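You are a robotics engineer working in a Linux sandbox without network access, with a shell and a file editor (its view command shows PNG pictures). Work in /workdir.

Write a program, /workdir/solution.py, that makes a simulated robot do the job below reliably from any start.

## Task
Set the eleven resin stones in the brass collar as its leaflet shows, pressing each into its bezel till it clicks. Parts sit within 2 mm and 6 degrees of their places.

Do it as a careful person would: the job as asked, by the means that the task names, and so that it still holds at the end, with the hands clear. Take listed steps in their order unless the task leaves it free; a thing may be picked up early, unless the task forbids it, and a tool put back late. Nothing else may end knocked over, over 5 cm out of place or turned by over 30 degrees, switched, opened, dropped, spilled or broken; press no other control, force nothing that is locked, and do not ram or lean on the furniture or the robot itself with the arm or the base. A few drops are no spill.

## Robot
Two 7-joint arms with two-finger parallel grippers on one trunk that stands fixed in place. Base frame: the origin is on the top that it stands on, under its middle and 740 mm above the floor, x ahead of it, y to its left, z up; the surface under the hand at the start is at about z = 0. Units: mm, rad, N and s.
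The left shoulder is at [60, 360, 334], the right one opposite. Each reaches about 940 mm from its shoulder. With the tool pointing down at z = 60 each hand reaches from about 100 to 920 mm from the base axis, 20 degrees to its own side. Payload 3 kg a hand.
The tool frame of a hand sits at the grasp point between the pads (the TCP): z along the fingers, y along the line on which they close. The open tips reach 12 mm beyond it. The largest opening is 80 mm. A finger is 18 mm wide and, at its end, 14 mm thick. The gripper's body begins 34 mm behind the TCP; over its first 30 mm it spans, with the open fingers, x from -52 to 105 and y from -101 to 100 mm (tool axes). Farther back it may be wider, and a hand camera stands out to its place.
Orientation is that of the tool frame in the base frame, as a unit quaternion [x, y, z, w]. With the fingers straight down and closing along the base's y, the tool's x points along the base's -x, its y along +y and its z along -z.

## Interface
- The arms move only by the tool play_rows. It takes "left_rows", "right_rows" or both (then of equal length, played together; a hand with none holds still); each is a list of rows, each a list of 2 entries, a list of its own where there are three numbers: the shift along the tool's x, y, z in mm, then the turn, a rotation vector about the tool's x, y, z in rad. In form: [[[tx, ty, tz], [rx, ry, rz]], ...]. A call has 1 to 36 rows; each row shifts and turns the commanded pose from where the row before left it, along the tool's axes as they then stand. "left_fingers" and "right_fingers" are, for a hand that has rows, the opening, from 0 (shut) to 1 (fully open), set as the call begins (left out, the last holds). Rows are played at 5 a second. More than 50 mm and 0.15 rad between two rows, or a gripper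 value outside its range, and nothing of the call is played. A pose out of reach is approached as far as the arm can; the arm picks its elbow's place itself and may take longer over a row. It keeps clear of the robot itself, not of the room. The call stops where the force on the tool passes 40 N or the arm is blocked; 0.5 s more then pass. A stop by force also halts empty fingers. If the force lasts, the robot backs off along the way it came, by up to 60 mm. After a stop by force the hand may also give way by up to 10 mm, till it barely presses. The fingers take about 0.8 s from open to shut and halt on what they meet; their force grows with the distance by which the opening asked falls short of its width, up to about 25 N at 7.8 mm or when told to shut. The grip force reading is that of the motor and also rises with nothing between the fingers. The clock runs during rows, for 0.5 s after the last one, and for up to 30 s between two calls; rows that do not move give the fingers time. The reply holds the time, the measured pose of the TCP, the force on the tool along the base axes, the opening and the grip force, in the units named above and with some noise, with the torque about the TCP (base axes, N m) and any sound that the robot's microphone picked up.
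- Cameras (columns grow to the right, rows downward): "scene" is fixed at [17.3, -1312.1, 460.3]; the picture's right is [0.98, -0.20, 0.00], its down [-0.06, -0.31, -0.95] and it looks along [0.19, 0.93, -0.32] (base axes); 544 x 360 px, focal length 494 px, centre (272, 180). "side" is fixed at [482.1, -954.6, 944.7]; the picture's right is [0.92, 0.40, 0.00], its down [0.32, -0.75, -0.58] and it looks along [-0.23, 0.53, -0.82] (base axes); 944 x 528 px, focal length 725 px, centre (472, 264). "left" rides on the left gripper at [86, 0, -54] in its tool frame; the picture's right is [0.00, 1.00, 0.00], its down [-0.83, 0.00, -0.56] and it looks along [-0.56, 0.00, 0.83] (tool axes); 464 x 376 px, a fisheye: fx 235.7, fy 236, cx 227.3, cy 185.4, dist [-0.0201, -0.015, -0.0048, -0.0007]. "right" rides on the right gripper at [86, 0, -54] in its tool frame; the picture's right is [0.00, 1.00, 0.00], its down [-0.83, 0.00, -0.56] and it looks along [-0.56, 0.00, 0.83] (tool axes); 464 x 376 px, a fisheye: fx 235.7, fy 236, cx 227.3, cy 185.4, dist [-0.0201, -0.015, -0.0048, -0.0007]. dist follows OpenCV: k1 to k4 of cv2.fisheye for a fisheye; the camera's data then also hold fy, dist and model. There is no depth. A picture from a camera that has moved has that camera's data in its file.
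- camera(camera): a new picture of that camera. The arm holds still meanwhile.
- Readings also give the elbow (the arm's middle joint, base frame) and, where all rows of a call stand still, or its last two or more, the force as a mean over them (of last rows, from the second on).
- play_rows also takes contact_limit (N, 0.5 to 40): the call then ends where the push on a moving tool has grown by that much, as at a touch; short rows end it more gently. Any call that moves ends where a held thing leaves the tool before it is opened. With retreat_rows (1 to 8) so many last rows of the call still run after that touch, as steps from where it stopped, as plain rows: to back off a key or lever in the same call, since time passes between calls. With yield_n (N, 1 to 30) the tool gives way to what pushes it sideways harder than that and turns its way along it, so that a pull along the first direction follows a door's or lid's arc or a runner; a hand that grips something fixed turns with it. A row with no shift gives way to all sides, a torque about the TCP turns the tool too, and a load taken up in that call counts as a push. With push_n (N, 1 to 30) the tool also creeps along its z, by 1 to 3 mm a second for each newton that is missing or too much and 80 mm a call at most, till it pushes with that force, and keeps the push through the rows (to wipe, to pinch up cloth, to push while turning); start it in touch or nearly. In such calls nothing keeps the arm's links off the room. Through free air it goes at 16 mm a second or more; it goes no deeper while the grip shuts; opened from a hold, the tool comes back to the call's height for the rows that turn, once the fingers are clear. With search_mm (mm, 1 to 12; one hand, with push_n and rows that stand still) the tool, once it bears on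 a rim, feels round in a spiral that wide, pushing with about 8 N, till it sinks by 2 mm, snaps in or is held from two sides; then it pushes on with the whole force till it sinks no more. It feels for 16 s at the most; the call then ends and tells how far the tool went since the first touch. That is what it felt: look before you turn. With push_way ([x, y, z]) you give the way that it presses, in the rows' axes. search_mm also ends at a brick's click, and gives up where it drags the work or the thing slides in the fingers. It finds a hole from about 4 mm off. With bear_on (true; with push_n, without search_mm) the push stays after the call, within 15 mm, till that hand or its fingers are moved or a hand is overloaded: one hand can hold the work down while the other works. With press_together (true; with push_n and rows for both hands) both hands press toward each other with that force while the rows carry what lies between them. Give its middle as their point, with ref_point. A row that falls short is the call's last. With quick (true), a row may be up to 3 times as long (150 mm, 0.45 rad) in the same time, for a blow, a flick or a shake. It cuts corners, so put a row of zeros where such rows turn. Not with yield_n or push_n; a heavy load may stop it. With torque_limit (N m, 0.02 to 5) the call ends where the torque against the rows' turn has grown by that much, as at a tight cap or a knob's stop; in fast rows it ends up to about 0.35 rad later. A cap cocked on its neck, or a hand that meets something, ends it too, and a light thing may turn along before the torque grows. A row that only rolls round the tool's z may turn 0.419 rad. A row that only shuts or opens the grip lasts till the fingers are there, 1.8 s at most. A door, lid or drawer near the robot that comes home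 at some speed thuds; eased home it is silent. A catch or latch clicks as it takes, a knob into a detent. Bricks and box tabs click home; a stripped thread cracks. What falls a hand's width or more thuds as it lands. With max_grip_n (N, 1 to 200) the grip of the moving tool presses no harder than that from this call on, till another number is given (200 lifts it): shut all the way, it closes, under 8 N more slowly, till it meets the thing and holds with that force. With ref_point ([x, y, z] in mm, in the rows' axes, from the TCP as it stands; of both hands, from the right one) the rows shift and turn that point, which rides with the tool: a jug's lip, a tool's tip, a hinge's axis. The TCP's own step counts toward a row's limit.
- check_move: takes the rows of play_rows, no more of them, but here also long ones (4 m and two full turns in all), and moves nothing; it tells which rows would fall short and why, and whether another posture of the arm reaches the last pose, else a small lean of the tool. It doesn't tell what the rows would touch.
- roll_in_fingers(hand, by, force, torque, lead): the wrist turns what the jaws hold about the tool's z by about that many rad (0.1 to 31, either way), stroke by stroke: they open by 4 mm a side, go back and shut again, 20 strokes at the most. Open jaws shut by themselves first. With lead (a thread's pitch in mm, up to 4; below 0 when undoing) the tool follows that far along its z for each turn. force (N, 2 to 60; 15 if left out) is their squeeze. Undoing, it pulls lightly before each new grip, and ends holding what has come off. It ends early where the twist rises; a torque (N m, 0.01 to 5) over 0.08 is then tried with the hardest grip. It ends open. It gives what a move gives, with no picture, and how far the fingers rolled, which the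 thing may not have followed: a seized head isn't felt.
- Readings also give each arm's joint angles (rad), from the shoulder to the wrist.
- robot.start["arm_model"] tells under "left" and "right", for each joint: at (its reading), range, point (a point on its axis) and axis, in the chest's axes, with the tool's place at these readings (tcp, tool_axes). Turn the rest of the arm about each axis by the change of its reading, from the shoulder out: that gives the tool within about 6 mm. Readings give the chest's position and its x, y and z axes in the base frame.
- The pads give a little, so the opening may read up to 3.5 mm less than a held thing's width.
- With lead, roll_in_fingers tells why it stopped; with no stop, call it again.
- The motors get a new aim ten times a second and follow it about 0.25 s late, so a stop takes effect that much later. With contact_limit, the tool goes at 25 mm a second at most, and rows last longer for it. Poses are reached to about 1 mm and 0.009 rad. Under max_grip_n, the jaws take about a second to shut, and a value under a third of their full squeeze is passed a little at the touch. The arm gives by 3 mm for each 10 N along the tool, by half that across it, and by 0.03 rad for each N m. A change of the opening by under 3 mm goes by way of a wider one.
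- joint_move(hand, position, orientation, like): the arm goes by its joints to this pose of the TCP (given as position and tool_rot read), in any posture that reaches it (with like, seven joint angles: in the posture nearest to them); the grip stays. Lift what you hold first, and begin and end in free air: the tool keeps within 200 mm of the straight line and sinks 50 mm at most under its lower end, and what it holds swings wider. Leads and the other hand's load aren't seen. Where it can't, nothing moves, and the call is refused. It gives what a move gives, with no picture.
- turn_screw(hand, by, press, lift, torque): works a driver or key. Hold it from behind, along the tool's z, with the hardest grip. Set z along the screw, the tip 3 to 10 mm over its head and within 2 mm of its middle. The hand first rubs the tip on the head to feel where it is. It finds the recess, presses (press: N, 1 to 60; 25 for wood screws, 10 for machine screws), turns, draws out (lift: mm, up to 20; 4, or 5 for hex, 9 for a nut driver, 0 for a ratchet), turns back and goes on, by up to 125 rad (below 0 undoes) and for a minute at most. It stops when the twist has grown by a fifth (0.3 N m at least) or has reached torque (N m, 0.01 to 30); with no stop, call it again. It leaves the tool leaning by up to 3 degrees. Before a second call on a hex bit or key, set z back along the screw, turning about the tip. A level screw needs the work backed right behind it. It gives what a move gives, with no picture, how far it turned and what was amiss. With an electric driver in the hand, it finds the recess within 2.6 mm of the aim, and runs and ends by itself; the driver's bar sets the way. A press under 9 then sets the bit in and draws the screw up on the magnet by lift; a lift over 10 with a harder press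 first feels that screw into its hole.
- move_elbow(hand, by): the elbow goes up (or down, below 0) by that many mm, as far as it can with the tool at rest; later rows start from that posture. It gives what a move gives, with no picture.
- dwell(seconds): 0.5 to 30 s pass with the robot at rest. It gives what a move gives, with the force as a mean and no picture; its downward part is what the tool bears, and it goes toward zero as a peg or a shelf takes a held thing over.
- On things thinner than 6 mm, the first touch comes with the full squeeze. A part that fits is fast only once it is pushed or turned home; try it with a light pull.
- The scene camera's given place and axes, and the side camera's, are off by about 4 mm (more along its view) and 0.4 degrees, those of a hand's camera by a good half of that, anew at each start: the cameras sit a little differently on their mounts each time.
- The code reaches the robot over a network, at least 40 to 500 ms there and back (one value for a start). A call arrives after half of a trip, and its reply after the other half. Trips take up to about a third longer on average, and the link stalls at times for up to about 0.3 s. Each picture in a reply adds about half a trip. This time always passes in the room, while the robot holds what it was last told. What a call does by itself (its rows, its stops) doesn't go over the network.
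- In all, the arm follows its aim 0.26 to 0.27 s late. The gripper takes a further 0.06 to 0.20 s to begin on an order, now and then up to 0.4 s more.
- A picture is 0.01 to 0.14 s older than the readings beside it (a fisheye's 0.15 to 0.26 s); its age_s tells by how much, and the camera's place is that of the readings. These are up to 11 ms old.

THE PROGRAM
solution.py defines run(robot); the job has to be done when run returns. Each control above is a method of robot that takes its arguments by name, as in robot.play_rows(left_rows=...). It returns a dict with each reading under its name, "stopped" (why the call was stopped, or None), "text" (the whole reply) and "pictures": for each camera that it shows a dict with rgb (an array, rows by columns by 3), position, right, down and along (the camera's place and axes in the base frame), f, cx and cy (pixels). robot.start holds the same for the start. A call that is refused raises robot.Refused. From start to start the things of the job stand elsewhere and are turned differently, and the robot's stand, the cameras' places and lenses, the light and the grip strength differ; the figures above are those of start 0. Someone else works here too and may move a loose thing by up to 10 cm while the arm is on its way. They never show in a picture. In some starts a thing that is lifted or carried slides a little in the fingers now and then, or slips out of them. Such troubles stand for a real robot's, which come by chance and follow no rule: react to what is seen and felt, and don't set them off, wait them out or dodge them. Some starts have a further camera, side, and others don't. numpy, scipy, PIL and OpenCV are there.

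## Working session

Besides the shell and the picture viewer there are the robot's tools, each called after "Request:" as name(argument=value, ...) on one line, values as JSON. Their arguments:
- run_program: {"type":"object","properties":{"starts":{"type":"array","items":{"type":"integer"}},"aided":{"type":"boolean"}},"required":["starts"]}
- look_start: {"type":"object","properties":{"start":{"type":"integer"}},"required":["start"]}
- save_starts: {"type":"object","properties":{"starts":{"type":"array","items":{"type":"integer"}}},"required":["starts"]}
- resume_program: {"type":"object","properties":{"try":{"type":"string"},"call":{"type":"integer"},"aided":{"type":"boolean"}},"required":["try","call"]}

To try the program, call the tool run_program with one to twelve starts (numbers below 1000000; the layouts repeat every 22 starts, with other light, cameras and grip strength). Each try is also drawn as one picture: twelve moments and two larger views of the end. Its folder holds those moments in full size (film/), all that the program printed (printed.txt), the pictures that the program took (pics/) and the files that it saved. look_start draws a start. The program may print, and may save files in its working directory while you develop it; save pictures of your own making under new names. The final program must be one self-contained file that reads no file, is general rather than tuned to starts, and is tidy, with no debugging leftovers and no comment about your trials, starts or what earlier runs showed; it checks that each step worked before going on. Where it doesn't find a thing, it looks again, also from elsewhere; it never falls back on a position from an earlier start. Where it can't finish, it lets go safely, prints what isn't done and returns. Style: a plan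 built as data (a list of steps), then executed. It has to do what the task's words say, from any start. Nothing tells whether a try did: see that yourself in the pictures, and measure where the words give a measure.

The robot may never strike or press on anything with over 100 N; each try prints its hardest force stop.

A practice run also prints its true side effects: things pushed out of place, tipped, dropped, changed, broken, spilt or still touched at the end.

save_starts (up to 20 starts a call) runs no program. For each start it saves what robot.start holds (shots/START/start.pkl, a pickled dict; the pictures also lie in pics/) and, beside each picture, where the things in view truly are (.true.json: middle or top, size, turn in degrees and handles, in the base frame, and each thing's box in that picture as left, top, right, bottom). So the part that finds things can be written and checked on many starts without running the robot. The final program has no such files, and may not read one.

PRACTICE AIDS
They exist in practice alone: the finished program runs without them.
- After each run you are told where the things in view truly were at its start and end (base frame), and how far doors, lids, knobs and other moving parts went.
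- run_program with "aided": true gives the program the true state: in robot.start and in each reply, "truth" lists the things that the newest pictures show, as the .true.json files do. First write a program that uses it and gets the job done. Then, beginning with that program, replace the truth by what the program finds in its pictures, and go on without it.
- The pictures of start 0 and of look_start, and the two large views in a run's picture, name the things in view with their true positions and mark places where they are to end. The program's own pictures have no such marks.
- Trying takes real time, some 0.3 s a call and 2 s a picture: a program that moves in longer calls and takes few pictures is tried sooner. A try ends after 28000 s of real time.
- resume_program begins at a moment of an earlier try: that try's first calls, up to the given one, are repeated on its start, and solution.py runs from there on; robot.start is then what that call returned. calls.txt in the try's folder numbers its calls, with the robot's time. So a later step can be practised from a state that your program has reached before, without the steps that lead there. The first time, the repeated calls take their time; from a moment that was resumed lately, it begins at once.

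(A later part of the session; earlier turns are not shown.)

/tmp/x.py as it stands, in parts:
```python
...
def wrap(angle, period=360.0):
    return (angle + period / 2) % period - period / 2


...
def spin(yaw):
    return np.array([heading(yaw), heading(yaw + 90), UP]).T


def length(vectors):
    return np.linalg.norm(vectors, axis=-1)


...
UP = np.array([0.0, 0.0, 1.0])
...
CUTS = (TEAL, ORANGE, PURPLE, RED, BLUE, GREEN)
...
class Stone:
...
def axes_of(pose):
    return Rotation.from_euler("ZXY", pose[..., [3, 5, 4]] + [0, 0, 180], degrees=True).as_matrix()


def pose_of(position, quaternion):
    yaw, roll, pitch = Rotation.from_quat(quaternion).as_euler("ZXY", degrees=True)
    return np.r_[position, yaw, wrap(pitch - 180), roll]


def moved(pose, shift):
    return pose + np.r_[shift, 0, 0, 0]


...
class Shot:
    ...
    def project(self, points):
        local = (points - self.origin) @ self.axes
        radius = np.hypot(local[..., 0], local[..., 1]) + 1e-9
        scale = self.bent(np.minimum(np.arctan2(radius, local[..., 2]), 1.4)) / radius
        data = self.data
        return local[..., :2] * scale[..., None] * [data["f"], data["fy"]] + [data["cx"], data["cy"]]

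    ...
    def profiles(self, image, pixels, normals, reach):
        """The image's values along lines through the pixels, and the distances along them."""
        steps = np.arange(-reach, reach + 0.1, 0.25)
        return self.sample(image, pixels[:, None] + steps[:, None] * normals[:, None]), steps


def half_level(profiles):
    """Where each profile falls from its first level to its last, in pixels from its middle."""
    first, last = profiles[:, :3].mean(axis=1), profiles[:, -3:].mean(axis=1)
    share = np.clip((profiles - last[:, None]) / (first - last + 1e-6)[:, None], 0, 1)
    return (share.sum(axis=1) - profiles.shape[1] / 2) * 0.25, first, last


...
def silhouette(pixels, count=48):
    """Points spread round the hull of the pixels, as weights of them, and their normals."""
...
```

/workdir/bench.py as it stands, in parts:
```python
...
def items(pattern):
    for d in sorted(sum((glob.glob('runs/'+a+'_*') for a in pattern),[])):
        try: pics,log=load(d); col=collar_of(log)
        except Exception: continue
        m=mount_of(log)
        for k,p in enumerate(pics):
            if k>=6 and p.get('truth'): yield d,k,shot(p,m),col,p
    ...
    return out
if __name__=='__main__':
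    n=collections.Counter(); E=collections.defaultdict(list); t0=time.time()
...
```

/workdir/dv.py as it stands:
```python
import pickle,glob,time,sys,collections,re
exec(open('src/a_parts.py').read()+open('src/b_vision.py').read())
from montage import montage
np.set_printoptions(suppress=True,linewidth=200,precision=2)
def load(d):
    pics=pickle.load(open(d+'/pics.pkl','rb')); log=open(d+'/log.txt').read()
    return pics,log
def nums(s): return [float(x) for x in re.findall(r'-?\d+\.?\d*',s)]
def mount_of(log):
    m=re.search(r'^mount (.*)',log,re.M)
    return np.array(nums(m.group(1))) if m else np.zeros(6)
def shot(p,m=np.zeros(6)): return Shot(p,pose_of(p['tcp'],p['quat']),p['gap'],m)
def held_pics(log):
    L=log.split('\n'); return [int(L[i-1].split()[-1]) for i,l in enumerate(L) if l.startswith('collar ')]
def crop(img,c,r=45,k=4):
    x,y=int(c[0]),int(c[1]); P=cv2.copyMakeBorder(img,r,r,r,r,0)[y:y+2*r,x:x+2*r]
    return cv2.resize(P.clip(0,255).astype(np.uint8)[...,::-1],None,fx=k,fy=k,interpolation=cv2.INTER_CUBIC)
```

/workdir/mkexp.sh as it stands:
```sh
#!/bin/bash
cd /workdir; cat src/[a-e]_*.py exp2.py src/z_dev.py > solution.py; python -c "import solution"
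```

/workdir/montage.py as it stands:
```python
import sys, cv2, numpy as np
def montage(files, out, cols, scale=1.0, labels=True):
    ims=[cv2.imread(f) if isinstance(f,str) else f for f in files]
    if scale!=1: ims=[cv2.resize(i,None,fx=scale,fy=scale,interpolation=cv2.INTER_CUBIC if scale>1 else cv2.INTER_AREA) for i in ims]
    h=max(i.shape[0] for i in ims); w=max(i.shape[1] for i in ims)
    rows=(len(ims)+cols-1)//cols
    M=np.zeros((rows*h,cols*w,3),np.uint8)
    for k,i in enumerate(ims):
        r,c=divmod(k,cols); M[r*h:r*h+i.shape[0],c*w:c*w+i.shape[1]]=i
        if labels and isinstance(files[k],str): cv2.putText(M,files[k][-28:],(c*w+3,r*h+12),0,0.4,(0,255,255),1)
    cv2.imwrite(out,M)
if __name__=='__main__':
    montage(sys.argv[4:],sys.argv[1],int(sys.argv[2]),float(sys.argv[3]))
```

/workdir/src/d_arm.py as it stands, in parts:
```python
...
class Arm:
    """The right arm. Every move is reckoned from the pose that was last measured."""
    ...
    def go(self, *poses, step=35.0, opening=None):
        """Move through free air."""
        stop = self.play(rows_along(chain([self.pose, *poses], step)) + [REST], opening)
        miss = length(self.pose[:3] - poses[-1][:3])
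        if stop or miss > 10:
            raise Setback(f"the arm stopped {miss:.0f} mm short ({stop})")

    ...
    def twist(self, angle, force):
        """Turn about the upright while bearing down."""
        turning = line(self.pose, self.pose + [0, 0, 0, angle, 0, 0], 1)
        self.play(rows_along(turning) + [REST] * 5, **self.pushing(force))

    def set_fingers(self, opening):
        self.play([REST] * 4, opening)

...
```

Request:
run_program(starts=[25,28,30,34,37,41], aided=true)

```text
start 25: the program ran to its end; ended at 634 s after 404 calls; force stops 0; side effects: none; picture: runs/021_start25/film.png
truly, at the start (base frame, mm): oval teal stone middle [411.0, -441.0, 6.0], turned -40.0 degrees; square orange stone middle [118.0, -78.0, 6.0], turned -72.0 degrees; square orange stone middle [170.0, -250.0, 6.0], turned -120.0 degrees; oval purple stone middle [352.0, -356.0, 6.0], turned -46.0 degrees; oval purple stone middle [202.0, -79.0, 6.0], turned -154.0 degrees; round red stone middle [167.0, -350.0, 6.0], turned -81.0 degrees; round red stone middle [365.0, -41.0, 6.0], turned -117.0 degrees; round blue stone middle [265.0, -45.0, 6.0], turned -80.0 degrees; round blue stone middle [195.0, -294.0, 6.0], turned -81.0 degrees; six-sided green stone middle [419.0, -5.0, 6.0], turned -98.0 degrees; six-sided green stone middle [284.0, 49.0, 6.0], turned -20.0 degrees; collar leaflet middle [586.0, -169.0, 133.0], turned -91.0 degrees; comb bar middle [365.0, 150.0, 10.0], turned -90.0 degrees; clasp tin middle [290.0, -585.0, 9.0], turned -90.0 degrees; purple bead vial middle [290.0, -645.0, 23.0], turned -90.0 degrees; brass collar middle [358.0, -190.0, 23.0], turned -90.0 degrees
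truly, at the end (base frame, mm): oval teal stone middle [301.0, -415.0, 6.0], turned -79.0 degrees; square orange stone middle [118.0, -78.0, 6.0], turned -72.0 degrees; square orange stone middle [170.0, -250.0, 6.0], turned -120.0 degrees; oval purple stone middle [352.0, -356.0, 6.0], turned -46.0 degrees; oval purple stone middle [318.0, 12.0, 6.0], turned 106.0 degrees; round red stone middle [167.0, -350.0, 6.0], turned -81.0 degrees; round red stone middle [365.0, -41.0, 6.0], turned -117.0 degrees; round blue stone middle [265.0, -45.0, 6.0], turned -80.0 degrees; round blue stone middle [195.0, -294.0, 6.0], turned -81.0 degrees; six-sided green stone middle [419.0, -5.0, 6.0], turned -98.0 degrees; six-sided green stone middle [284.0, 49.0, 6.0], turned -20.0 degrees; clasp tin middle [290.0, -585.0, 9.0], turned -90.0 degrees; teal bead vial middle [230.0, -585.0, 23.0], turned -90.0 degrees; brass collar middle [358.0, -190.0, 23.0], turned -90.0 degrees; orange bead vial middle [170.0, -585.0, 23.0], turned -90.0 degrees; purple bead vial middle [290.0, -645.0, 23.0], turned -90.0 degrees
the arm stopped 1 mm short (stopped in row 10 (right hand): the held thing left the tool; the commanded pose is now the measured one)
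the arm stopped 32 mm short (stopped in row 4 (right hand): the held thing left the tool; the commanded pose is now the measured one)
the arm stopped 165 mm short (stopped in row 9 (right hand): the held thing left the tool; the commanded pose is now the measured one)

start 28: the program ran to its end; ended at 429 s after 360 calls; force stops 0; side effects: none; picture: runs/021_start28/film.png
truly, at the start (base frame, mm): oval teal stone middle [362.0, -638.0, 6.0], turned -40.0 degrees; square orange stone middle [147.0, -230.0, 6.0], turned -84.0 degrees; square orange stone middle [309.0, -591.0, 6.0], turned -143.0 degrees; oval purple stone middle [334.0, -541.0, 6.0], turned -53.0 degrees; oval purple stone middle [248.0, -216.0, 6.0], turned -170.0 degrees; round red stone middle [205.0, -519.0, 6.0], turned -114.0 degrees; round red stone middle [402.0, -192.0, 6.0], turned -74.0 degrees; round blue stone middle [180.0, -349.0, 6.0], turned -100.0 degrees; round blue stone middle [179.0, -578.0, 6.0], turned -110.0 degrees; six-sided green stone middle [354.0, -236.0, 6.0], turned -63.0 degrees; six-sided green stone middle [290.0, -163.0, 6.0], turned -51.0 degrees; vial stopper middle [95.0, -814.0, 9.0], turned 90.0 degrees; orange bead vial middle [170.0, -785.0, 23.0], turned -90.0 degrees; vial stopper middle [95.0, -870.0, 9.0], turned 90.0 degrees; green bead vial middle [170.0, -845.0, 23.0], turned -90.0 degrees; teal bead vial middle [230.0, -785.0, 23.0], turned -90.0 degrees
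truly, at the end (base frame, mm): oval teal stone middle [341.0, -555.0, 6.0], turned -119.0 degrees; square orange stone middle [147.0, -230.0, 6.0], turned -84.0 degrees; square orange stone middle [259.0, -569.0, 6.0], turned -141.0 degrees; oval purple stone middle [360.0, -142.0, 6.0], turned -9.0 degrees; oval purple stone middle [248.0, -216.0, 6.0], turned -170.0 degrees; round red stone middle [205.0, -519.0, 6.0], turned -114.0 degrees; round red stone middle [402.0, -192.0, 6.0], turned -74.0 degrees; round blue stone middle [180.0, -349.0, 6.0], turned -100.0 degrees; round blue stone middle [179.0, -578.0, 6.0], turned -110.0 degrees; six-sided green stone middle [354.0, -236.0, 6.0], turned -63.0 degrees; six-sided green stone middle [290.0, -163.0, 6.0], turned -51.0 degrees; brass collar middle [358.0, -390.0, 23.0], turned -90.0 degrees; clasp tin middle [290.0, -785.0, 9.0], turned -90.0 degrees; teal bead vial middle [230.0, -785.0, 23.0], turned -90.0 degrees; collar leaflet middle [591.0, -424.0, 133.0], turned -92.0 degrees; purple bead vial middle [290.0, -845.0, 23.0], turned -90.0 degrees

start 30: the program ran to its end; ended at 531 s after 351 calls; force stops 0; side effects: none; picture: runs/021_start30/film.png
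truly, at the start (base frame, mm): oval teal stone middle [277.0, -625.0, 6.0], turned -56.0 degrees; square orange stone middle [148.0, -276.0, 6.0], turned -76.0 degrees; square orange stone middle [310.0, -580.0, 6.0], turned -109.0 degrees; oval purple stone middle [278.0, -538.0, 6.0], turned -12.0 degrees; oval purple stone middle [364.0, -245.0, 6.0], turned -114.0 degrees; round red stone middle [214.0, -462.0, 6.0], turned -93.0 degrees; round red stone middle [321.0, -235.0, 6.0], turned -106.0 degrees; round blue stone middle [185.0, -333.0, 6.0], turned -86.0 degrees; round blue stone middle [186.0, -575.0, 6.0], turned -80.0 degrees; six-sided green stone middle [394.0, -180.0, 6.0], turned -42.0 degrees; six-sided green stone middle [180.0, -193.0, 6.0], turned -52.0 degrees; blue thread spool middle [475.0, 90.0, 18.0], turned -90.0 degrees; comb bar middle [365.0, -50.0, 10.0], turned -90.0 degrees; warp roller middle [373.0, 10.0, 12.0], turned -90.0 degrees; vial stopper middle [95.0, -814.0, 9.0], turned 90.0 degrees; orange bead vial middle [170.0, -785.0, 23.0], turned -90.0 degrees
truly, at the end (base frame, mm): oval teal stone middle [341.0, -637.0, 6.0], turned -178.0 degrees; square orange stone middle [148.0, -276.0, 6.0], turned -76.0 degrees; square orange stone middle [310.0, -580.0, 6.0], turned -109.0 degrees; oval purple stone middle [278.0, -538.0, 6.0], turned -12.0 degrees; oval purple stone middle [383.0, -576.0, 6.0], turned -117.0 degrees; round red stone middle [214.0, -462.0, 6.0], turned -93.0 degrees; round red stone middle [321.0, -235.0, 6.0], turned -106.0 degrees; round blue stone middle [185.0, -333.0, 6.0], turned -86.0 degrees; round blue stone middle [186.0, -575.0, 6.0], turned -80.0 degrees; six-sided green stone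 middle [394.0, -180.0, 6.0], turned -42.0 degrees; six-sided green stone middle [180.0, -193.0, 6.0], turned -52.0 degrees; clasp tin middle [290.0, -785.0, 9.0], turned -90.0 degrees; teal bead vial middle [230.0, -785.0, 23.0], turned -90.0 degrees; purple bead vial middle [290.0, -845.0, 23.0], turned -90.0 degrees; orange bead vial middle [170.0, -785.0, 23.0], turned -90.0 degrees; white elastic reel middle [230.0, -845.0, 15.0], turned -90.0 degrees

start 34: the program ran to its end; ended at 378 s after 330 calls; force stops 0; side effects: none; picture: runs/021_start34/film.png
truly, at the start (base frame, mm): oval teal stone middle [178.0, -612.0, 6.0], turned -9.0 degrees; square orange stone middle [177.0, -351.0, 6.0], turned -55.0 degrees; square orange stone middle [216.0, -497.0, 6.0], turned -163.0 degrees; oval purple stone middle [348.0, -559.0, 6.0], turned -60.0 degrees; oval purple stone middle [116.0, -207.0, 6.0], turned -154.0 degrees; round red stone middle [159.0, -537.0, 6.0], turned -73.0 degrees; round red stone middle [470.0, -174.0, 6.0], turned -110.0 degrees; round blue stone middle [319.0, -204.0, 6.0], turned -87.0 degrees; round blue stone middle [305.0, -657.0, 6.0], turned -100.0 degrees; six-sided green stone middle [363.0, -240.0, 6.0], turned -76.0 degrees; six-sided green stone middle [278.0, -172.0, 6.0], turned -18.0 degrees; vial stopper middle [95.0, -814.0, 9.0], turned 90.0 degrees; orange bead vial middle [170.0, -785.0, 23.0], turned -90.0 degrees; green bead vial middle [170.0, -845.0, 23.0], turned -90.0 degrees; vial stopper middle [95.0, -870.0, 9.0], turned 90.0 degrees; blue thread spool middle [475.0, 90.0, 18.0], turned -90.0 degrees
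truly, at the end (base frame, mm): oval teal stone middle [321.0, -555.0, 6.0], turned 49.0 degrees; square orange stone middle [177.0, -351.0, 6.0], turned -55.0 degrees; square orange stone middle [216.0, -497.0, 6.0], turned -163.0 degrees; oval purple stone middle [362.0, -146.0, 6.0], turned -15.0 degrees; oval purple stone middle [116.0, -207.0, 6.0], turned -154.0 degrees; round red stone middle [159.0, -537.0, 6.0], turned -73.0 degrees; round red stone middle [470.0, -174.0, 6.0], turned -110.0 degrees; round blue stone middle [319.0, -204.0, 6.0], turned -87.0 degrees; round blue stone middle [305.0, -657.0, 6.0], turned -100.0 degrees; six-sided green stone middle [363.0, -240.0, 6.0], turned -76.0 degrees; six-sided green stone middle [278.0, -172.0, 6.0], turned -18.0 degrees; brass collar middle [358.0, -390.0, 23.0], turned -90.0 degrees; clasp tin middle [290.0, -785.0, 9.0], turned -90.0 degrees; teal bead vial middle [230.0, -785.0, 23.0], turned -90.0 degrees; orange bead vial middle [170.0, -785.0, 23.0], turned -90.0 degrees; purple bead vial middle [290.0, -845.0, 23.0], turned -90.0 degrees

start 37: the program ran to its end; ended at 578 s after 439 calls; force stops 0; side effects: none; picture: runs/021_start37/film.png
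truly, at the start (base frame, mm): oval teal stone middle [162.0, -603.0, 6.0], turned -42.0 degrees; square orange stone middle [141.0, -225.0, 6.0], turned -45.0 degrees; square orange stone middle [301.0, -570.0, 6.0], turned -142.0 degrees; oval purple stone middle [363.0, -560.0, 6.0], turned -35.0 degrees; oval purple stone middle [197.0, -177.0, 6.0], turned -129.0 degrees; round red stone middle [221.0, -521.0, 6.0], turned -127.0 degrees; round red stone middle [257.0, -187.0, 6.0], turned -71.0 degrees; round blue stone middle [167.0, -337.0, 6.0], turned -88.0 degrees; round blue stone middle [270.0, -624.0, 6.0], turned -117.0 degrees; six-sided green stone middle [395.0, -252.0, 6.0], turned -90.0 degrees; six-sided green stone middle [352.0, -206.0, 6.0], turned -19.0 degrees; blue thread spool middle [475.0, 90.0, 18.0], turned -90.0 degrees; warp roller middle [373.0, 10.0, 12.0], turned -90.0 degrees; comb bar middle [365.0, -50.0, 10.0], turned -90.0 degrees; red bead pot middle [475.0, 147.0, 16.0], turned -90.0 degrees; vial stopper middle [95.0, -814.0, 9.0], turned 90.0 degrees
truly, at the end (base frame, mm): oval teal stone middle [360.0, -615.0, 6.0], turned 32.0 degrees; square orange stone middle [141.0, -225.0, 6.0], turned -45.0 degrees; square orange stone middle [301.0, -570.0, 6.0], turned -142.0 degrees; oval purple stone middle [321.0, -142.0, 6.0], turned 166.0 degrees; oval purple stone middle [197.0, -177.0, 6.0], turned -129.0 degrees; round red stone middle [221.0, -521.0, 6.0], turned -127.0 degrees; round red stone middle [257.0, -187.0, 6.0], turned -71.0 degrees; round blue stone middle [167.0, -337.0, 6.0], turned -88.0 degrees; round blue stone middle [269.0, -625.0, 6.0], turned -117.0 degrees; six-sided green stone middle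 [395.0, -252.0, 6.0], turned -90.0 degrees; six-sided green stone middle [352.0, -206.0, 6.0], turned -19.0 degrees; clasp tin middle [290.0, -785.0, 9.0], turned -90.0 degrees; teal bead vial middle [230.0, -785.0, 23.0], turned -90.0 degrees; brass collar middle [358.0, -390.0, 23.0], turned -90.0 degrees; orange bead vial middle [170.0, -785.0, 23.0], turned -90.0 degrees; white elastic reel middle [230.0, -845.0, 15.0], turned -90.0 degrees
the purple stone slipped out of the fingers
the arm stopped 3 mm short (stopped in row 14 (right hand): the held thing left the tool; the commanded pose is now the measured one)

start 41: the program ran to its end; ended at 481 s after 370 calls; force stops 0; side effects: none; picture: runs/021_start41/film.png
truly, at the start (base frame, mm): oval teal stone middle [382.0, -444.0, 6.0], turned -58.0 degrees; square orange stone middle [354.0, -13.0, 6.0], turned -52.0 degrees; square orange stone middle [317.0, -407.0, 6.0], turned -113.0 degrees; oval purple stone middle [296.0, -348.0, 6.0], turned -80.0 degrees; oval purple stone middle [161.0, 44.0, 6.0], turned -162.0 degrees; round red stone middle [107.0, -257.0, 6.0], turned -68.0 degrees; round red stone middle [239.0, -28.0, 6.0], turned -78.0 degrees; round blue stone middle [201.0, -140.0, 6.0], turned -62.0 degrees; round blue stone middle [182.0, -284.0, 6.0], turned -105.0 degrees; six-sided green stone middle [436.0, 0.0, 6.0], turned -81.0 degrees; six-sided green stone middle [167.0, -57.0, 6.0], turned -45.0 degrees; collar leaflet middle [602.0, -175.0, 133.0], turned -87.0 degrees; clasp tin middle [290.0, -585.0, 9.0], turned -90.0 degrees; teal bead vial middle [230.0, -585.0, 23.0], turned -90.0 degrees; purple bead vial middle [290.0, -645.0,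 23.0], turned -90.0 degrees; orange bead vial middle [170.0, -585.0, 23.0], turned -90.0 degrees
truly, at the end (base frame, mm): oval teal stone middle [381.0, -437.0, 6.0], turned -161.0 degrees; square orange stone middle [354.0, -13.0, 6.0], turned -52.0 degrees; square orange stone middle [317.0, -407.0, 6.0], turned -113.0 degrees; oval purple stone middle [296.0, -348.0, 6.0], turned -80.0 degrees; oval purple stone middle [382.0, -356.0, 6.0], turned -96.0 degrees; round red stone middle [107.0, -257.0, 6.0], turned -68.0 degrees; round red stone middle [239.0, -28.0, 6.0], turned -78.0 degrees; round blue stone middle [201.0, -140.0, 6.0], turned -62.0 degrees; round blue stone middle [182.0, -284.0, 6.0], turned -105.0 degrees; six-sided green stone middle [436.0, 0.0, 6.0], turned -81.0 degrees; six-sided green stone middle [167.0, -57.0, 6.0], turned -45.0 degrees; clasp tin middle [290.0, -585.0, 9.0], turned -90.0 degrees; teal bead vial middle [230.0, -585.0, 23.0], turned -90.0 degrees; purple bead vial middle [290.0, -645.0, 23.0], turned -90.0 degrees; white elastic reel middle [230.0, -645.0, 15.0], turned -90.0 degrees; orange bead vial middle [170.0, -585.0, 23.0], turned -90.0 degrees
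```

```bash
cd /workdir && cat > hb.py <<'E'
exec(open('dv.py').read())
def held_items(pat=('021',)):
    out=[]
    for d in sorted(sum((glob.glob('runs/'+a+'_*') for a in pat),[])):
        pics,log=load(d); m=mount_of(log); g=0
        for l in log.split('\n'):
            if l.startswith('HELD'):
                _,tag,name,k,x,y,z,turn=l.split(); p=pics[int(k)]; cut=[c for c in CUTS if c.name==name][0]
                g+=tag=='lift'
                if p['gap']<8: continue
                pose=pose_of(p['tcp'],p['quat']); exp=Stone(cut,pose[:3]+axes_of(pose)@np.array([x,y,z],float),pose[3]-float(turn))
                T=[t for t in p['truth'] if t['name'].endswith('stone') and name in t['name'] and length(np.array(t['centre'])-exp.foot)<25]
                if not T: continue
                t=T[0]; out.append(dict(d=d[-2:],g=g,tag=tag,k=int(k),p=p,m=m,pose=pose,exp=exp,rel=wrap(t['yaw']+90-pose[3],180),err=wrap(t['yaw']+90-exp.yaw,180),tilt=t['tilt'],off=(np.array(t['centre'])-[0,0,6]-exp.foot)@spin(pose[3])))
    return out
if __name__=='__main__':
    H=held_items(); G=collections.defaultdict(list)
    for h in H: G[h['d'],h['g']].append(h)
    for k,v in G.items(): print(k,v[0]['exp'].cut.name[:2],'rel',np.round([h['rel'] for h in v]).astype(int),'tilt',[h['tilt'] for h in v],'gap',v[0]['p']['gap'],v[-1]['p']['gap'],'off',np.round(v[0]['off'],0),np.round(v[-1]['off'],0))
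    rows=[]
    for k in (('25',1),('28',2),('30',1),('34',6),('37',3),('41',2)):
        r=[]
        for h in G[k]:
            c=crop(h['p']['rgb']*1.3,shot(h['p'],h['m']).project(h['exp'].foot+[0,0,6]),38,3).copy(); cv2.putText(c,f"{h['d']} {h['tag']} {h['rel']:.0f}",(3,14),0,0.5,(0,255,255),1); r.append(c)
        if r: rows.append(np.hstack(r+[r[0]*0]*(6-len(r))))
    cv2.imwrite('v/a.png',np.vstack(rows))
E
python3 hb.py
```

```text
('25', 1) pu rel [-7 -7 -7 -7 -8 -7] tilt [1, 1, 1, 1, 1, 1] gap 14.2 14.2 off [-1.  0. -0.] [-1. -1. -1.]
('25', 2) pu rel [5 6 6 6 6 6] tilt [0, 0, 0, 0, 0, 0] gap 14.1 14.2 off [-0. -0. -1.] [ 0. -0. -1.]
('25', 3) pu rel [4] tilt [0] gap 14.1 14.1 off [ 2.  0. -0.] [ 2.  0. -0.]
('25', 4) pu rel [8 8 8 8 8] tilt [0, 1, 1, 1, 0] gap 14.5 14.5 off [-0.  0. -1.] [-1.  0. -1.]
('25', 5) te rel [2 2 2 2 2 2] tilt [0, 0, 0, 0, 0, 1] gap 20.2 19.6 off [-2. -0. -1.] [-3. -0. -1.]
('25', 6) te rel [4 4 5 4 4 5] tilt [0, 0, 0, 0, 0, 0] gap 20.3 20.1 off [ 0.  0. -1.] [ 2.  0. -1.]
('28', 1) pu rel [3 3 2 3 3 2] tilt [0, 0, 0, 0, 0, 0] gap 13.3 13.3 off [ 2. -0. -1.] [ 1. -0. -1.]
('28', 2) pu rel [4 4 4 4 4 4] tilt [0, 0, 0, 1, 0, 0] gap 13.2 13.2 off [-0.  0. -1.] [-0. -0. -1.]
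('28', 3) pu rel [-6 -6 -6 -6 -6 -6] tilt [1, 0, 0, 1, 0, 1] gap 14.5 14.5 off [ 1. -0. -0.] [ 1. -0. -1.]
('28', 4) pu rel [4 5 4 4 5 5] tilt [0, 1, 0, 0, 1, 1] gap 13.3 13.3 off [ 0.  0. -1.] [ 1. -0. -0.]
('28', 5) pu rel [6 6 6 6 7 6] tilt [0, 0, 0, 0, 0, 0] gap 14.2 14.2 off [ 1. -0. -0.] [ 1. -0. -1.]
('28', 6) te rel [5 5 4 4 5 4] tilt [0, 0, 0, 0, 0, 0] gap 19.6 19.6 off [ 1. -0. -1.] [ 1.  1. -1.]
('28', 7) te rel [5 5 5 5 5 5] tilt [1, 0, 0, 0, 0, 0] gap 20.2 20.2 off [ 0.  0. -1.] [ 1.  0. -1.]
('30', 1) pu rel [2 2 2 2 2 2] tilt [0, 0, 0, 0, 0, 1] gap 13.8 13.8 off [-2.  0. -1.] [-2. -0. -1.]
('30', 2) pu rel [2 2 3 3 2 3] tilt [0, 1, 0, 0, 1, 0] gap 14.0 14.0 off [-2. -0. -1.] [-2.  0. -1.]
('30', 3) pu rel [2 1 2 2 2 2] tilt [0, 0, 0, 0, 0, 0] gap 13.7 13.7 off [ 0.  0. -0.] [ 0. -0. -1.]
('30', 4) pu rel [-6 -6 -6 -6 -6 -6] tilt [0, 0, 0, 0, 0, 0] gap 14.2 14.2 off [-1.  0. -1.] [-1.  0. -0.]
('30', 5) pu rel [6 6 6 6 6 7] tilt [0, 1, 0, 0, 0, 0] gap 14.3 14.3 off [-1.  0. -1.] [-1. -1. -0.]
('30', 6) te rel [9 9 9 9 9 9] tilt [0, 0, 0, 0, 0, 0] gap 20.4 20.4 off [-1.  0. -1.] [-1. -1. -1.]
('30', 7) te rel [-4 -3 -4 -3 -4 -3] tilt [0, 0, 0, 0, 0, 1] gap 20.1 20.1 off [ 0.  0. -0.] [ 0. -1. -1.]
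('34', 1) pu rel [4 5 4 5 4 5] tilt [1, 1, 1, 0, 1, 0] gap 14.4 14.4 off [-0. -0. -1.] [-1. -0. -1.]
('34', 2) pu rel [7 8 7 7 7 8] tilt [0, 0, 1, 0, 0, 0] gap 14.8 14.8 off [ 0. -0. -1.] [ 0. -0. -1.]
('34', 3) pu rel [0 0 0 0 0 0] tilt [0, 0, 0, 0, 0, 0] gap 14.1 14.1 off [-1. -0. -1.] [-1.  0.  0.]
('34', 4) pu rel [4 4 4 5 5 5] tilt [0, 1, 0, 0, 0, 1] gap 14.3 14.3 off [-0. -0. -1.] [ 0. -1. -0.]
('34', 5) pu rel [0 0 0 0 0 0] tilt [0, 0, 1, 0, 0, 0] gap 14.4 14.4 off [-1.  0. -0.] [-2. -0. -1.]
('34', 6) te rel [5 4 4 4 4 4] tilt [0, 0, 0, 0, 0, 0] gap 20.4 20.4 off [-1. -0. -1.] [-1. -0. -1.]
('34', 7) te rel [-4 -4 -3 -4 -4 -4] tilt [0, 0, 1, 0, 1, 1] gap 20.0 20.0 off [-1.  1. -1.] [-1. -1. -1.]
('37', 1) pu rel [5 5 5 5 5 5] tilt [0, 0, 0, 0, 0, 0] gap 14.5 14.4 off [ 0.  0. -1.] [-0. -0. -1.]
('37', 2) pu rel [ 3  2  3  3  3 -8] tilt [0, 0, 0, 0, 1, 1] gap 14.4 14.6 off [ 1.  0. -1.] [ 1. -0. -3.]
('37', 3) pu rel [-5 -6 -6 -6 -6 -6] tilt [0, 1, 0, 0, 1, 1] gap 14.6 14.6 off [ 1.  0. -1.] [ 1. -0. -1.]
('37', 4) pu rel [0 0 0 0 0] tilt [1, 1, 1, 1, 1] gap 14.2 14.2 off [-1.  0. -1.] [-1.  0. -1.]
('37', 5) pu rel [-4 -4 -4 -4 -4 -4] tilt [0, 1, 0, 0, 0, 0] gap 14.1 14.2 off [-0.  0. -1.] [-0. -1. -1.]
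('37', 6) te rel [7 7 7 7 7 7] tilt [0, 1, 1, 1, 0, 1] gap 20.6 20.6 off [-1.  0. -1.] [-0.  0. -1.]
('37', 7) te rel [3 2 2 2 2 3] tilt [1, 1, 1, 1, 1, 1] gap 20.3 20.3 off [-1. -0. -0.] [-0.  0. -1.]
('41', 1) pu rel [3 2 3 2 3 2] tilt [0, 0, 1, 0, 1, 1] gap 14.3 14.1 off [-0. -0. -1.] [-0. -0. -0.]
('41', 2) pu rel [-2 -2 -2 -2 -2 -2] tilt [0, 1, 0, 0, 1, 1] gap 14.5 14.5 off [ 1.  0. -1.] [ 0. -0. -1.]
('41', 3) pu rel [-5 -5 -5 -6 -6 -5] tilt [0, 0, 0, 0, 0, 0] gap 14.7 14.7 off [ 1. -0. -1.] [ 2.  0. -1.]
('41', 4) pu rel [3 4 3 3 4 3] tilt [0, 0, 0, 0, 0, 0] gap 14.3 14.3 off [ 1.  0. -1.] [ 0. -0. -0.]
('41', 5) pu rel [-4 -4 -4 -4 -7 -6] tilt [0, 1, 0, 0, 0, 1] gap 14.6 14.6 off [ 2. -0. -1.] [ 0. -0. -1.]
('41', 6) te rel [2 2 2 2 3 2] tilt [0, 0, 1, 0, 0, 0] gap 20.0 20.0 off [ 2. -1. -1.] [ 2. -0. -1.]
('41', 7) te rel [2 2 3 3 3 3] tilt [0, 0, 0, 0, 0, 0] gap 20.5 20.3 off [ 1. -0. -1.] [ 1.  0. -1.]
```

View /workdir/v/a.png

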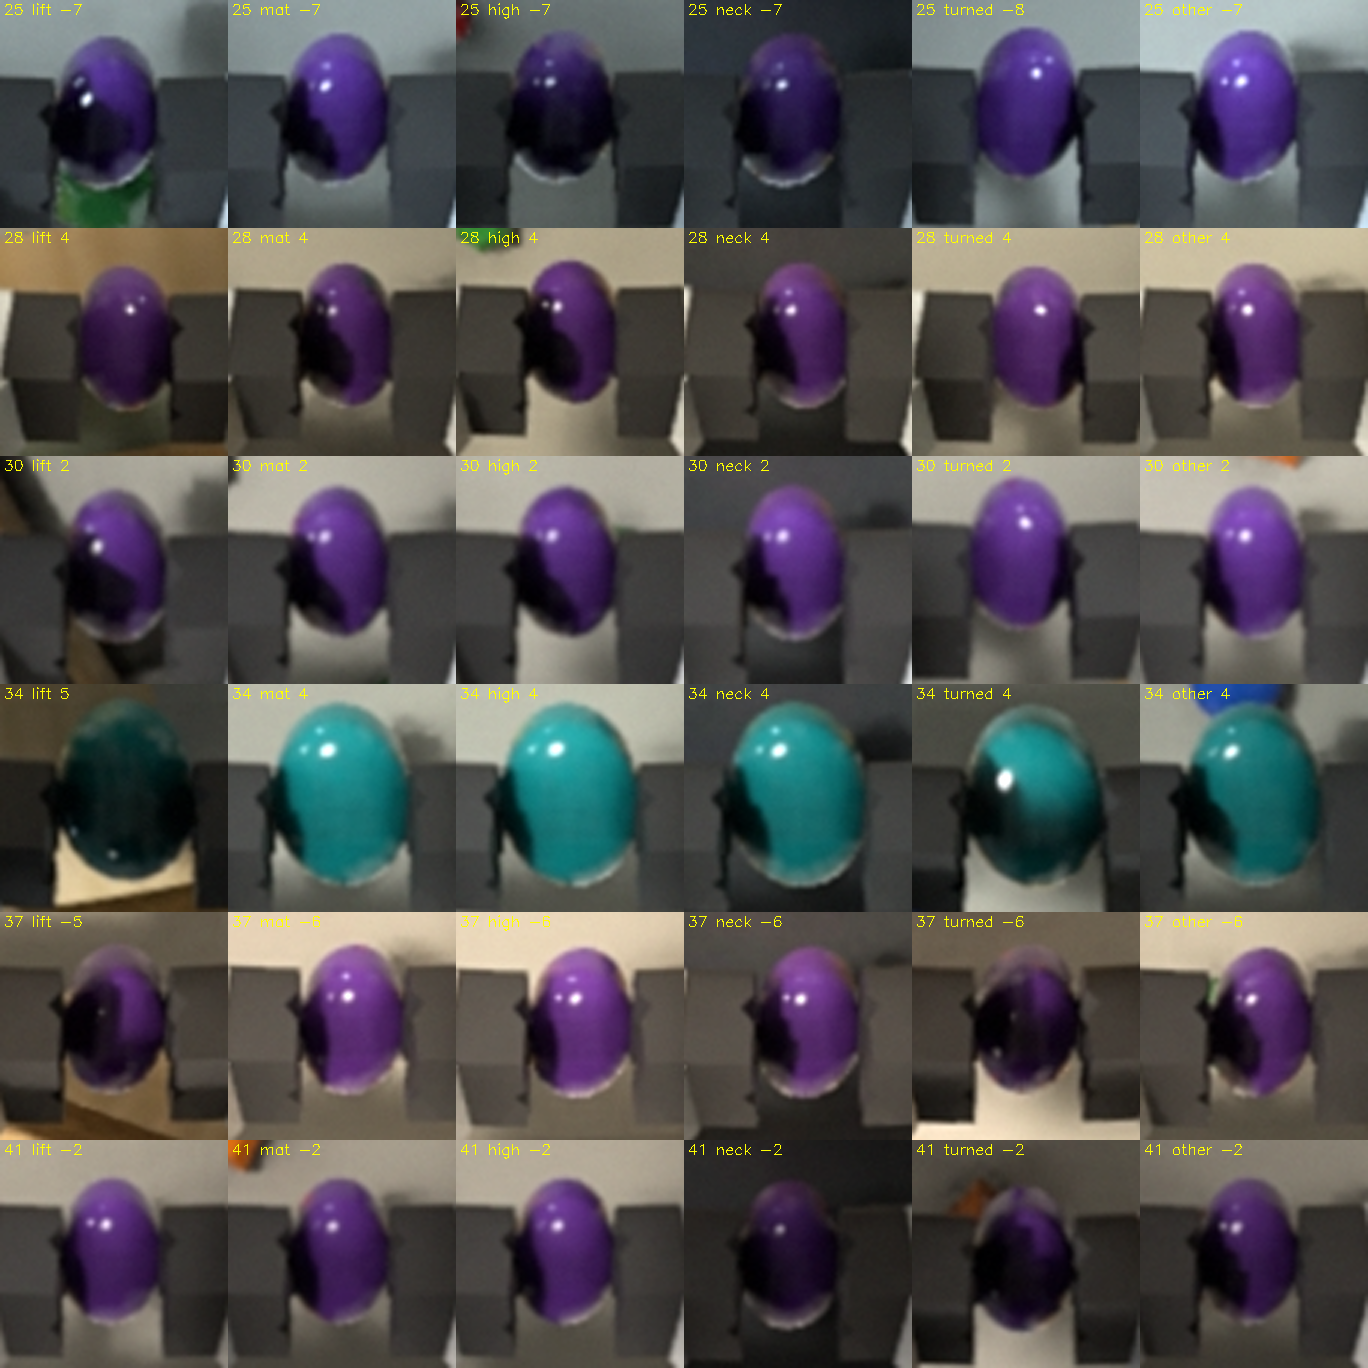

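```bash
cd /workdir && cat > he.py <<'E'
import sys
__name__='b'; exec(open('hb.py').read())
def fit_held(shot,stone,mode='grad',far=0.4,near=0.7,sig=2.5,reaches=(6,3,1.5,1.5),lat=0.02,log=False,ret=False):
    corners=stone.cut.corners(); ch=int(np.argmin(stone.cut.tint)); img=shot.rgb[...,ch]
    if log: img=np.log(img+20)*60
    def changed(c): return Stone(stone.cut,stone.foot+spin(stone.yaw)@[c[0],c[1],0],stone.yaw+c[2])
    def pixels_at(c):
        t=changed(c); return shot.project(corners@spin(t.yaw).T+t.foot)
    def misses(c):
        gaps=((weights@pixels_at(c)-edges)*normals).sum(1)+c[3]
        return np.r_[gaps[sharp],c*[0.01,lat,0.01,0.1]]
    c=np.zeros(4)
    for reach in reaches:
        weights,normals=silhouette(pixels_at(c),96)
        keep=(normals[:,1]<-far)|(normals[:,1]>near); weights,normals=weights[keep],normals[keep]
        expected=weights@pixels_at(c)+c[3]*normals
        values,steps=shot.profiles(img,expected,normals,reach+2.5)
        rise=gaussian_filter1d(values,sig,axis=1,order=1)[:,10:-10]
        st=rise.argmax(1)+10
        if mode=='grad': off=steps[st]
        else: off=steps[st]+half_level(np.take_along_axis(values,st[:,None]+np.arange(-9,10),axis=1))[0]
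        edges=expected+off[:,None]*normals; sharp=rise.max(1)>1.0
        c=least_squares(misses,c,loss='cauchy',f_scale=0.4).x
    r=replace(changed(c),match=(np.abs(misses(c)[:-4])<0.6).sum()/len(sharp))
    return (r,edges[sharp],c) if ret else r
H=held_items()
for h in H: h['s']=shot(h['p'],h['m'])
def ev(show=False,**k):
    R=collections.defaultdict(list)
    for h in H:
        st=replace(h['exp'],yaw=h['pose'][3]); r=fit_held(h['s'],st,**k); e=wrap(r.yaw-h['pose'][3]-h['rel'],180)
        R[h['tag']].append((e,r.match)); 
        if show and h['tag'] in('mat','high','other') and abs(e)>2.5: print(h['d'],h['g'],h['tag'],h['k'],round(e,1),round(r.match,2))
    s=''
    for t in ('mat','high','other','turned','lift','neck'):
        v=np.array(R[t]); s+=f" | {t} {np.mean(v[:,0]):.1f} {np.percentile(abs(v[:,0]),[50,90,100]).round(1)} m{np.median(v[:,1]):.2f}"
    print(k,s,flush=True)
if sys.argv[1:]==['1']:
    ev(); ev(mode='half'); ev(log=True); ev(far=0.6,near=0.8); ev(lat=1.0); ev(sig=4)
E
OMP_NUM_THREADS=1 python3 he.py 1
```

```text
{}  | mat -1.3 [ 2.   5.1 14.1] m0.90 | high 0.6 [ 3.5  8.1 17.6] m0.90 | other -0.5 [1.7 3.7 9.2] m0.88 | turned -1.3 [ 2.2  7.5 12.9] m0.80 | lift 0.2 [ 0.9  3.7 10.1] m0.86 | neck -0.5 [ 3.9  9.3 17. ] m0.47
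{'mode': 'half'}  | mat -1.3 [ 2.9  7.5 13.8] m0.89 | high 0.2 [ 3.9  7.2 17. ] m0.91 | other -0.9 [ 2.6  4.5 14. ] m0.84 | turned -1.7 [ 2.1  7.9 18.3] m0.80 | lift -0.1 [1.1 3.7 7.8] m0.87 | neck -1.3 [ 3.3  8.2 10. ] m0.49
{'log': True}  | mat -0.5 [ 3.1 13.1 15. ] m0.80 | high 0.6 [ 4.5 12.4 23.6] m0.87 | other 1.5 [ 1.7 14.2 16. ] m0.81 | turned -3.6 [ 2.8 11.7 21.4] m0.77 | lift 0.4 [ 1.8  8.3 14.3] m0.84 | neck -0.3 [ 5.8 15.9 48.4] m0.44
{'far': 0.6, 'near': 0.8}  | mat -1.4 [ 2.9  5.8 12.7] m0.96 | high 0.1 [ 3.3  5.3 14.3] m0.94 | other -0.4 [2.1 4.6 9.1] m0.94 | turned -1.2 [ 2.3  5.8 15.2] m0.87 | lift 0.0 [ 1.6  7.1 12.5] m0.94 | neck -0.0 [ 4.5 13.5 28.8] m0.53
{'lat': 1.0}  | mat -1.4 [ 1.8  5.  14.2] m0.90 | high 0.2 [ 3.3  5.8 17.1] m0.90 | other -0.5 [1.5 3.9 8.6] m0.88 | turned -1.5 [ 2.1  6.5 17.9] m0.79 | lift -0.1 [ 1.   6.8 12.9] m0.86 | neck -2.7 [ 4.1  9.7 11.6] m0.46
{'sig': 4}  | mat -1.2 [ 3.2  9.6 13.5] m0.85 | high 0.1 [ 4.1  8.3 15.8] m0.90 | other -0.9 [ 2.7  5.2 13.9] m0.84 | turned -1.1 [ 2.5  6.2 10.1] m0.78 | lift -0.3 [1.4 4.3 8.7] m0.85 | neck -2.0 [ 4.9 15.  25. ] m0.44
```

```bash
cd /workdir && cat > /tmp/v3.py <<'E'
exec(open('he.py').read())
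rows=[]
for h in H:
    if h['tag'] not in ('mat','high','other'): continue
    st=replace(h['exp'],yaw=h['pose'][3]); r,edges,c=fit_held(h['s'],st,ret=True); e=wrap(r.yaw-h['pose'][3]-h['rel'],180)
    rows.append((abs(e),e,h,r,edges))
rows.sort(key=lambda r:-r[0]); out=[]
for _,e,h,r,edges in rows[:24:2]:
    px=h['s'].project(r.foot+[0,0,6]); k=5; R=34
    im=crop(h['p']['rgb']*1.5,px,R,k).copy(); o=px.astype(int)-R
    for q in edges: cv2.circle(im,tuple(((q-o+0.5)*k).astype(int)),1,(0,255,0),-1)
    cv2.putText(im,f"{h['d']} {h['tag']} rel{h['rel']:.0f} e{e:.1f} m{r.match:.2f}",(3,14),0,0.5,(0,255,255),1); out.append(im)
cv2.imwrite('v/a.png',np.vstack([np.hstack(out[i:i+4]) for i in range(0,12,4)]))
E
OMP_NUM_THREADS=1 python3 /tmp/v3.py
```

```text
(no output)
```

View /workdir/v/a.png

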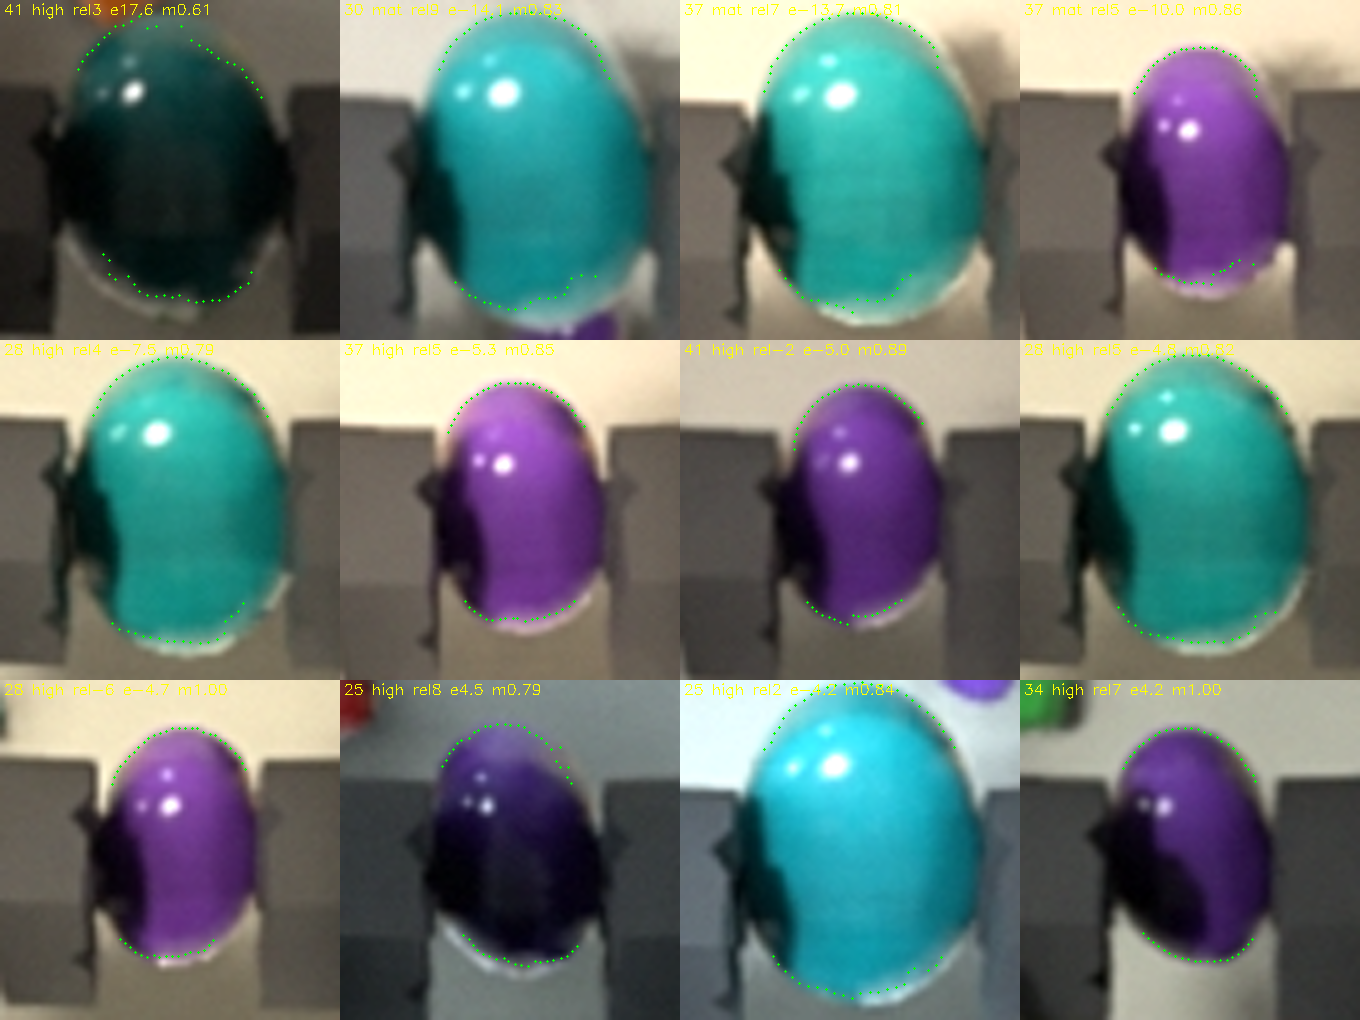

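```bash
cd /workdir && cat > exp2.py <<'E'


def run(robot):
    arm = Arm(robot)
    def truth(tag):
        pic = robot.camera(camera="right")
        r = arm.reading
        print(tag, arm.pose, r.get("heard"), r["right_wrist_force"], r["right_wrist_torque"], arm.gap, [(t["name"][:6], t["centre"], t["yaw"], t["tilt"]) for t in pic["truth"] if ("purple stone" in t["name"] and t["centre"][2] > 20) or "brass" in t["name"]])
        arm.reading["heard"] = None
    arm.twist(0, 8.0); truth("push")
    for k in range(5):
        arm.twist(3, 8.0); truth("twist")
    arm.set_fingers(arm.gap + 5); truth("open")
    arm.go(moved(arm.pose, 25 * UP)); truth("up")
E
./mkexp.sh
```

```text
(no output)
```

Request:
resume_program(try="016_start37", call=212, aided=true)

```text
start 37: the program ran to its end; ended at 381 s after 16 calls; force stops 0; side effects: none; picture: runs/022_start37/film.png
truly, at the start (base frame, mm): oval teal stone middle [162.0, -603.0, 6.0], turned -42.0 degrees; square orange stone middle [141.0, -225.0, 6.0], turned -45.0 degrees; square orange stone middle [301.0, -570.0, 6.0], turned -142.0 degrees; oval purple stone middle [363.0, -560.0, 6.0], turned -35.0 degrees; oval purple stone middle [197.0, -177.0, 6.0], turned -129.0 degrees; round red stone middle [221.0, -521.0, 6.0], turned -127.0 degrees; round red stone middle [257.0, -187.0, 6.0], turned -71.0 degrees; round blue stone middle [167.0, -337.0, 6.0], turned -88.0 degrees; round blue stone middle [270.0, -624.0, 6.0], turned -117.0 degrees; six-sided green stone middle [395.0, -252.0, 6.0], turned -90.0 degrees; six-sided green stone middle [352.0, -206.0, 6.0], turned -19.0 degrees; blue thread spool middle [475.0, 90.0, 18.0], turned -90.0 degrees; warp roller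 middle [373.0, 10.0, 12.0], turned -90.0 degrees; comb bar middle [365.0, -50.0, 10.0], turned -90.0 degrees; red bead pot middle [475.0, 147.0, 16.0], turned -90.0 degrees; vial stopper middle [95.0, -814.0, 9.0], turned 90.0 degrees
truly, at the end (base frame, mm): oval teal stone middle [300.0, -389.0, 31.0], turned 92.0 degrees; square orange stone middle [311.0, -347.0, 31.0], turned -90.0 degrees; square orange stone middle [305.0, -429.0, 32.0], turned -179.0 degrees; oval purple stone middle [363.0, -560.0, 6.0], turned -35.0 degrees; oval purple stone middle [208.0, -179.0, 6.0], turned -132.0 degrees; round red stone middle [221.0, -521.0, 6.0], turned -127.0 degrees; round red stone middle [257.0, -187.0, 6.0], turned -71.0 degrees; round blue stone middle [186.0, -312.0, 6.0], turned -89.0 degrees; round blue stone middle [270.0, -624.0, 6.0], turned -117.0 degrees; six-sided green stone middle [387.0, -240.0, 6.0], turned -90.0 degrees; six-sided green stone middle [352.0, -206.0, 6.0], turned -19.0 degrees; brass collar middle [357.0, -389.0, 23.0], turned -90.0 degrees; collar leaflet middle [583.0, -419.0, 133.0], turned -89.0 degrees; comb bar middle [365.0, -50.0, 10.0], turned -90.0 degrees; loom cheek middle [264.0, -14.0, 26.0], turned -86.0 degrees; loom cheek middle [206.0, -14.0, 26.0], turned -94.0 degrees
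push [ 327.7 -312.5   41.1   -2.    30.4   -0.9] None [0.4, -0.9, 6.7] [-0.07, -0.03, -0.02] 0.0 [('brass ', [357.0, -390.0, 23.0], -90.0, 0)]
twist [ 327.7 -312.6   41.1    0.9   30.4   -1. ] None [0.2, -1.7, 7.6] [-0.01, -0.02, 0.02] 0.0 [('brass ', [357.0, -390.0, 23.0], -90.0, 0)]
twist [ 327.7 -312.6   41.1    4.    30.4   -1.1] None [-1.7, -1.4, 8.1] [-0.04, -0.02, 0.03] 0.0 [('brass ', [357.0, -390.0, 23.0], -90.0, 0)]
twist [ 327.7 -312.6   41.1    7.    30.5   -1.2] None [-2.3, -2.3, 8.1] [-0.05, 0.04, 0.01] 0.0 [('brass ', [357.0, -390.0, 23.0], -90.0, 0)]
twist [ 327.7 -312.7   41.1    9.8   30.6   -0.8] None [-1.5, -0.5, 7.1] [-0.06, -0.03, -0.01] 0.0 [('brass ', [357.0, -390.0, 23.0], -90.0, 0)]
twist [ 327.6 -312.7   41.1   12.9   30.6   -0.9] None [0.4, -1.1, 7.7] [-0.03, -0.03, 0.01] 0.0 [('brass ', [357.0, -390.0, 23.0], -90.0, 0)]
open [ 327.7 -312.7   41.3   13.    30.6   -1. ] None [0.2, -0.8, -0.4] [0.03, 0.01, 0.0] 3.9 [('brass ', [357.0, -389.0, 23.0], -90.0, 0)]
up [ 327.3 -312.6   63.5   12.9   30.6   -0.9] None [-0.2, -0.2, 0.6] [-0.01, 0.0, 0.02] 3.9 [('brass ', [357.0, -389.0, 23.0], -90.0, 0)]
```

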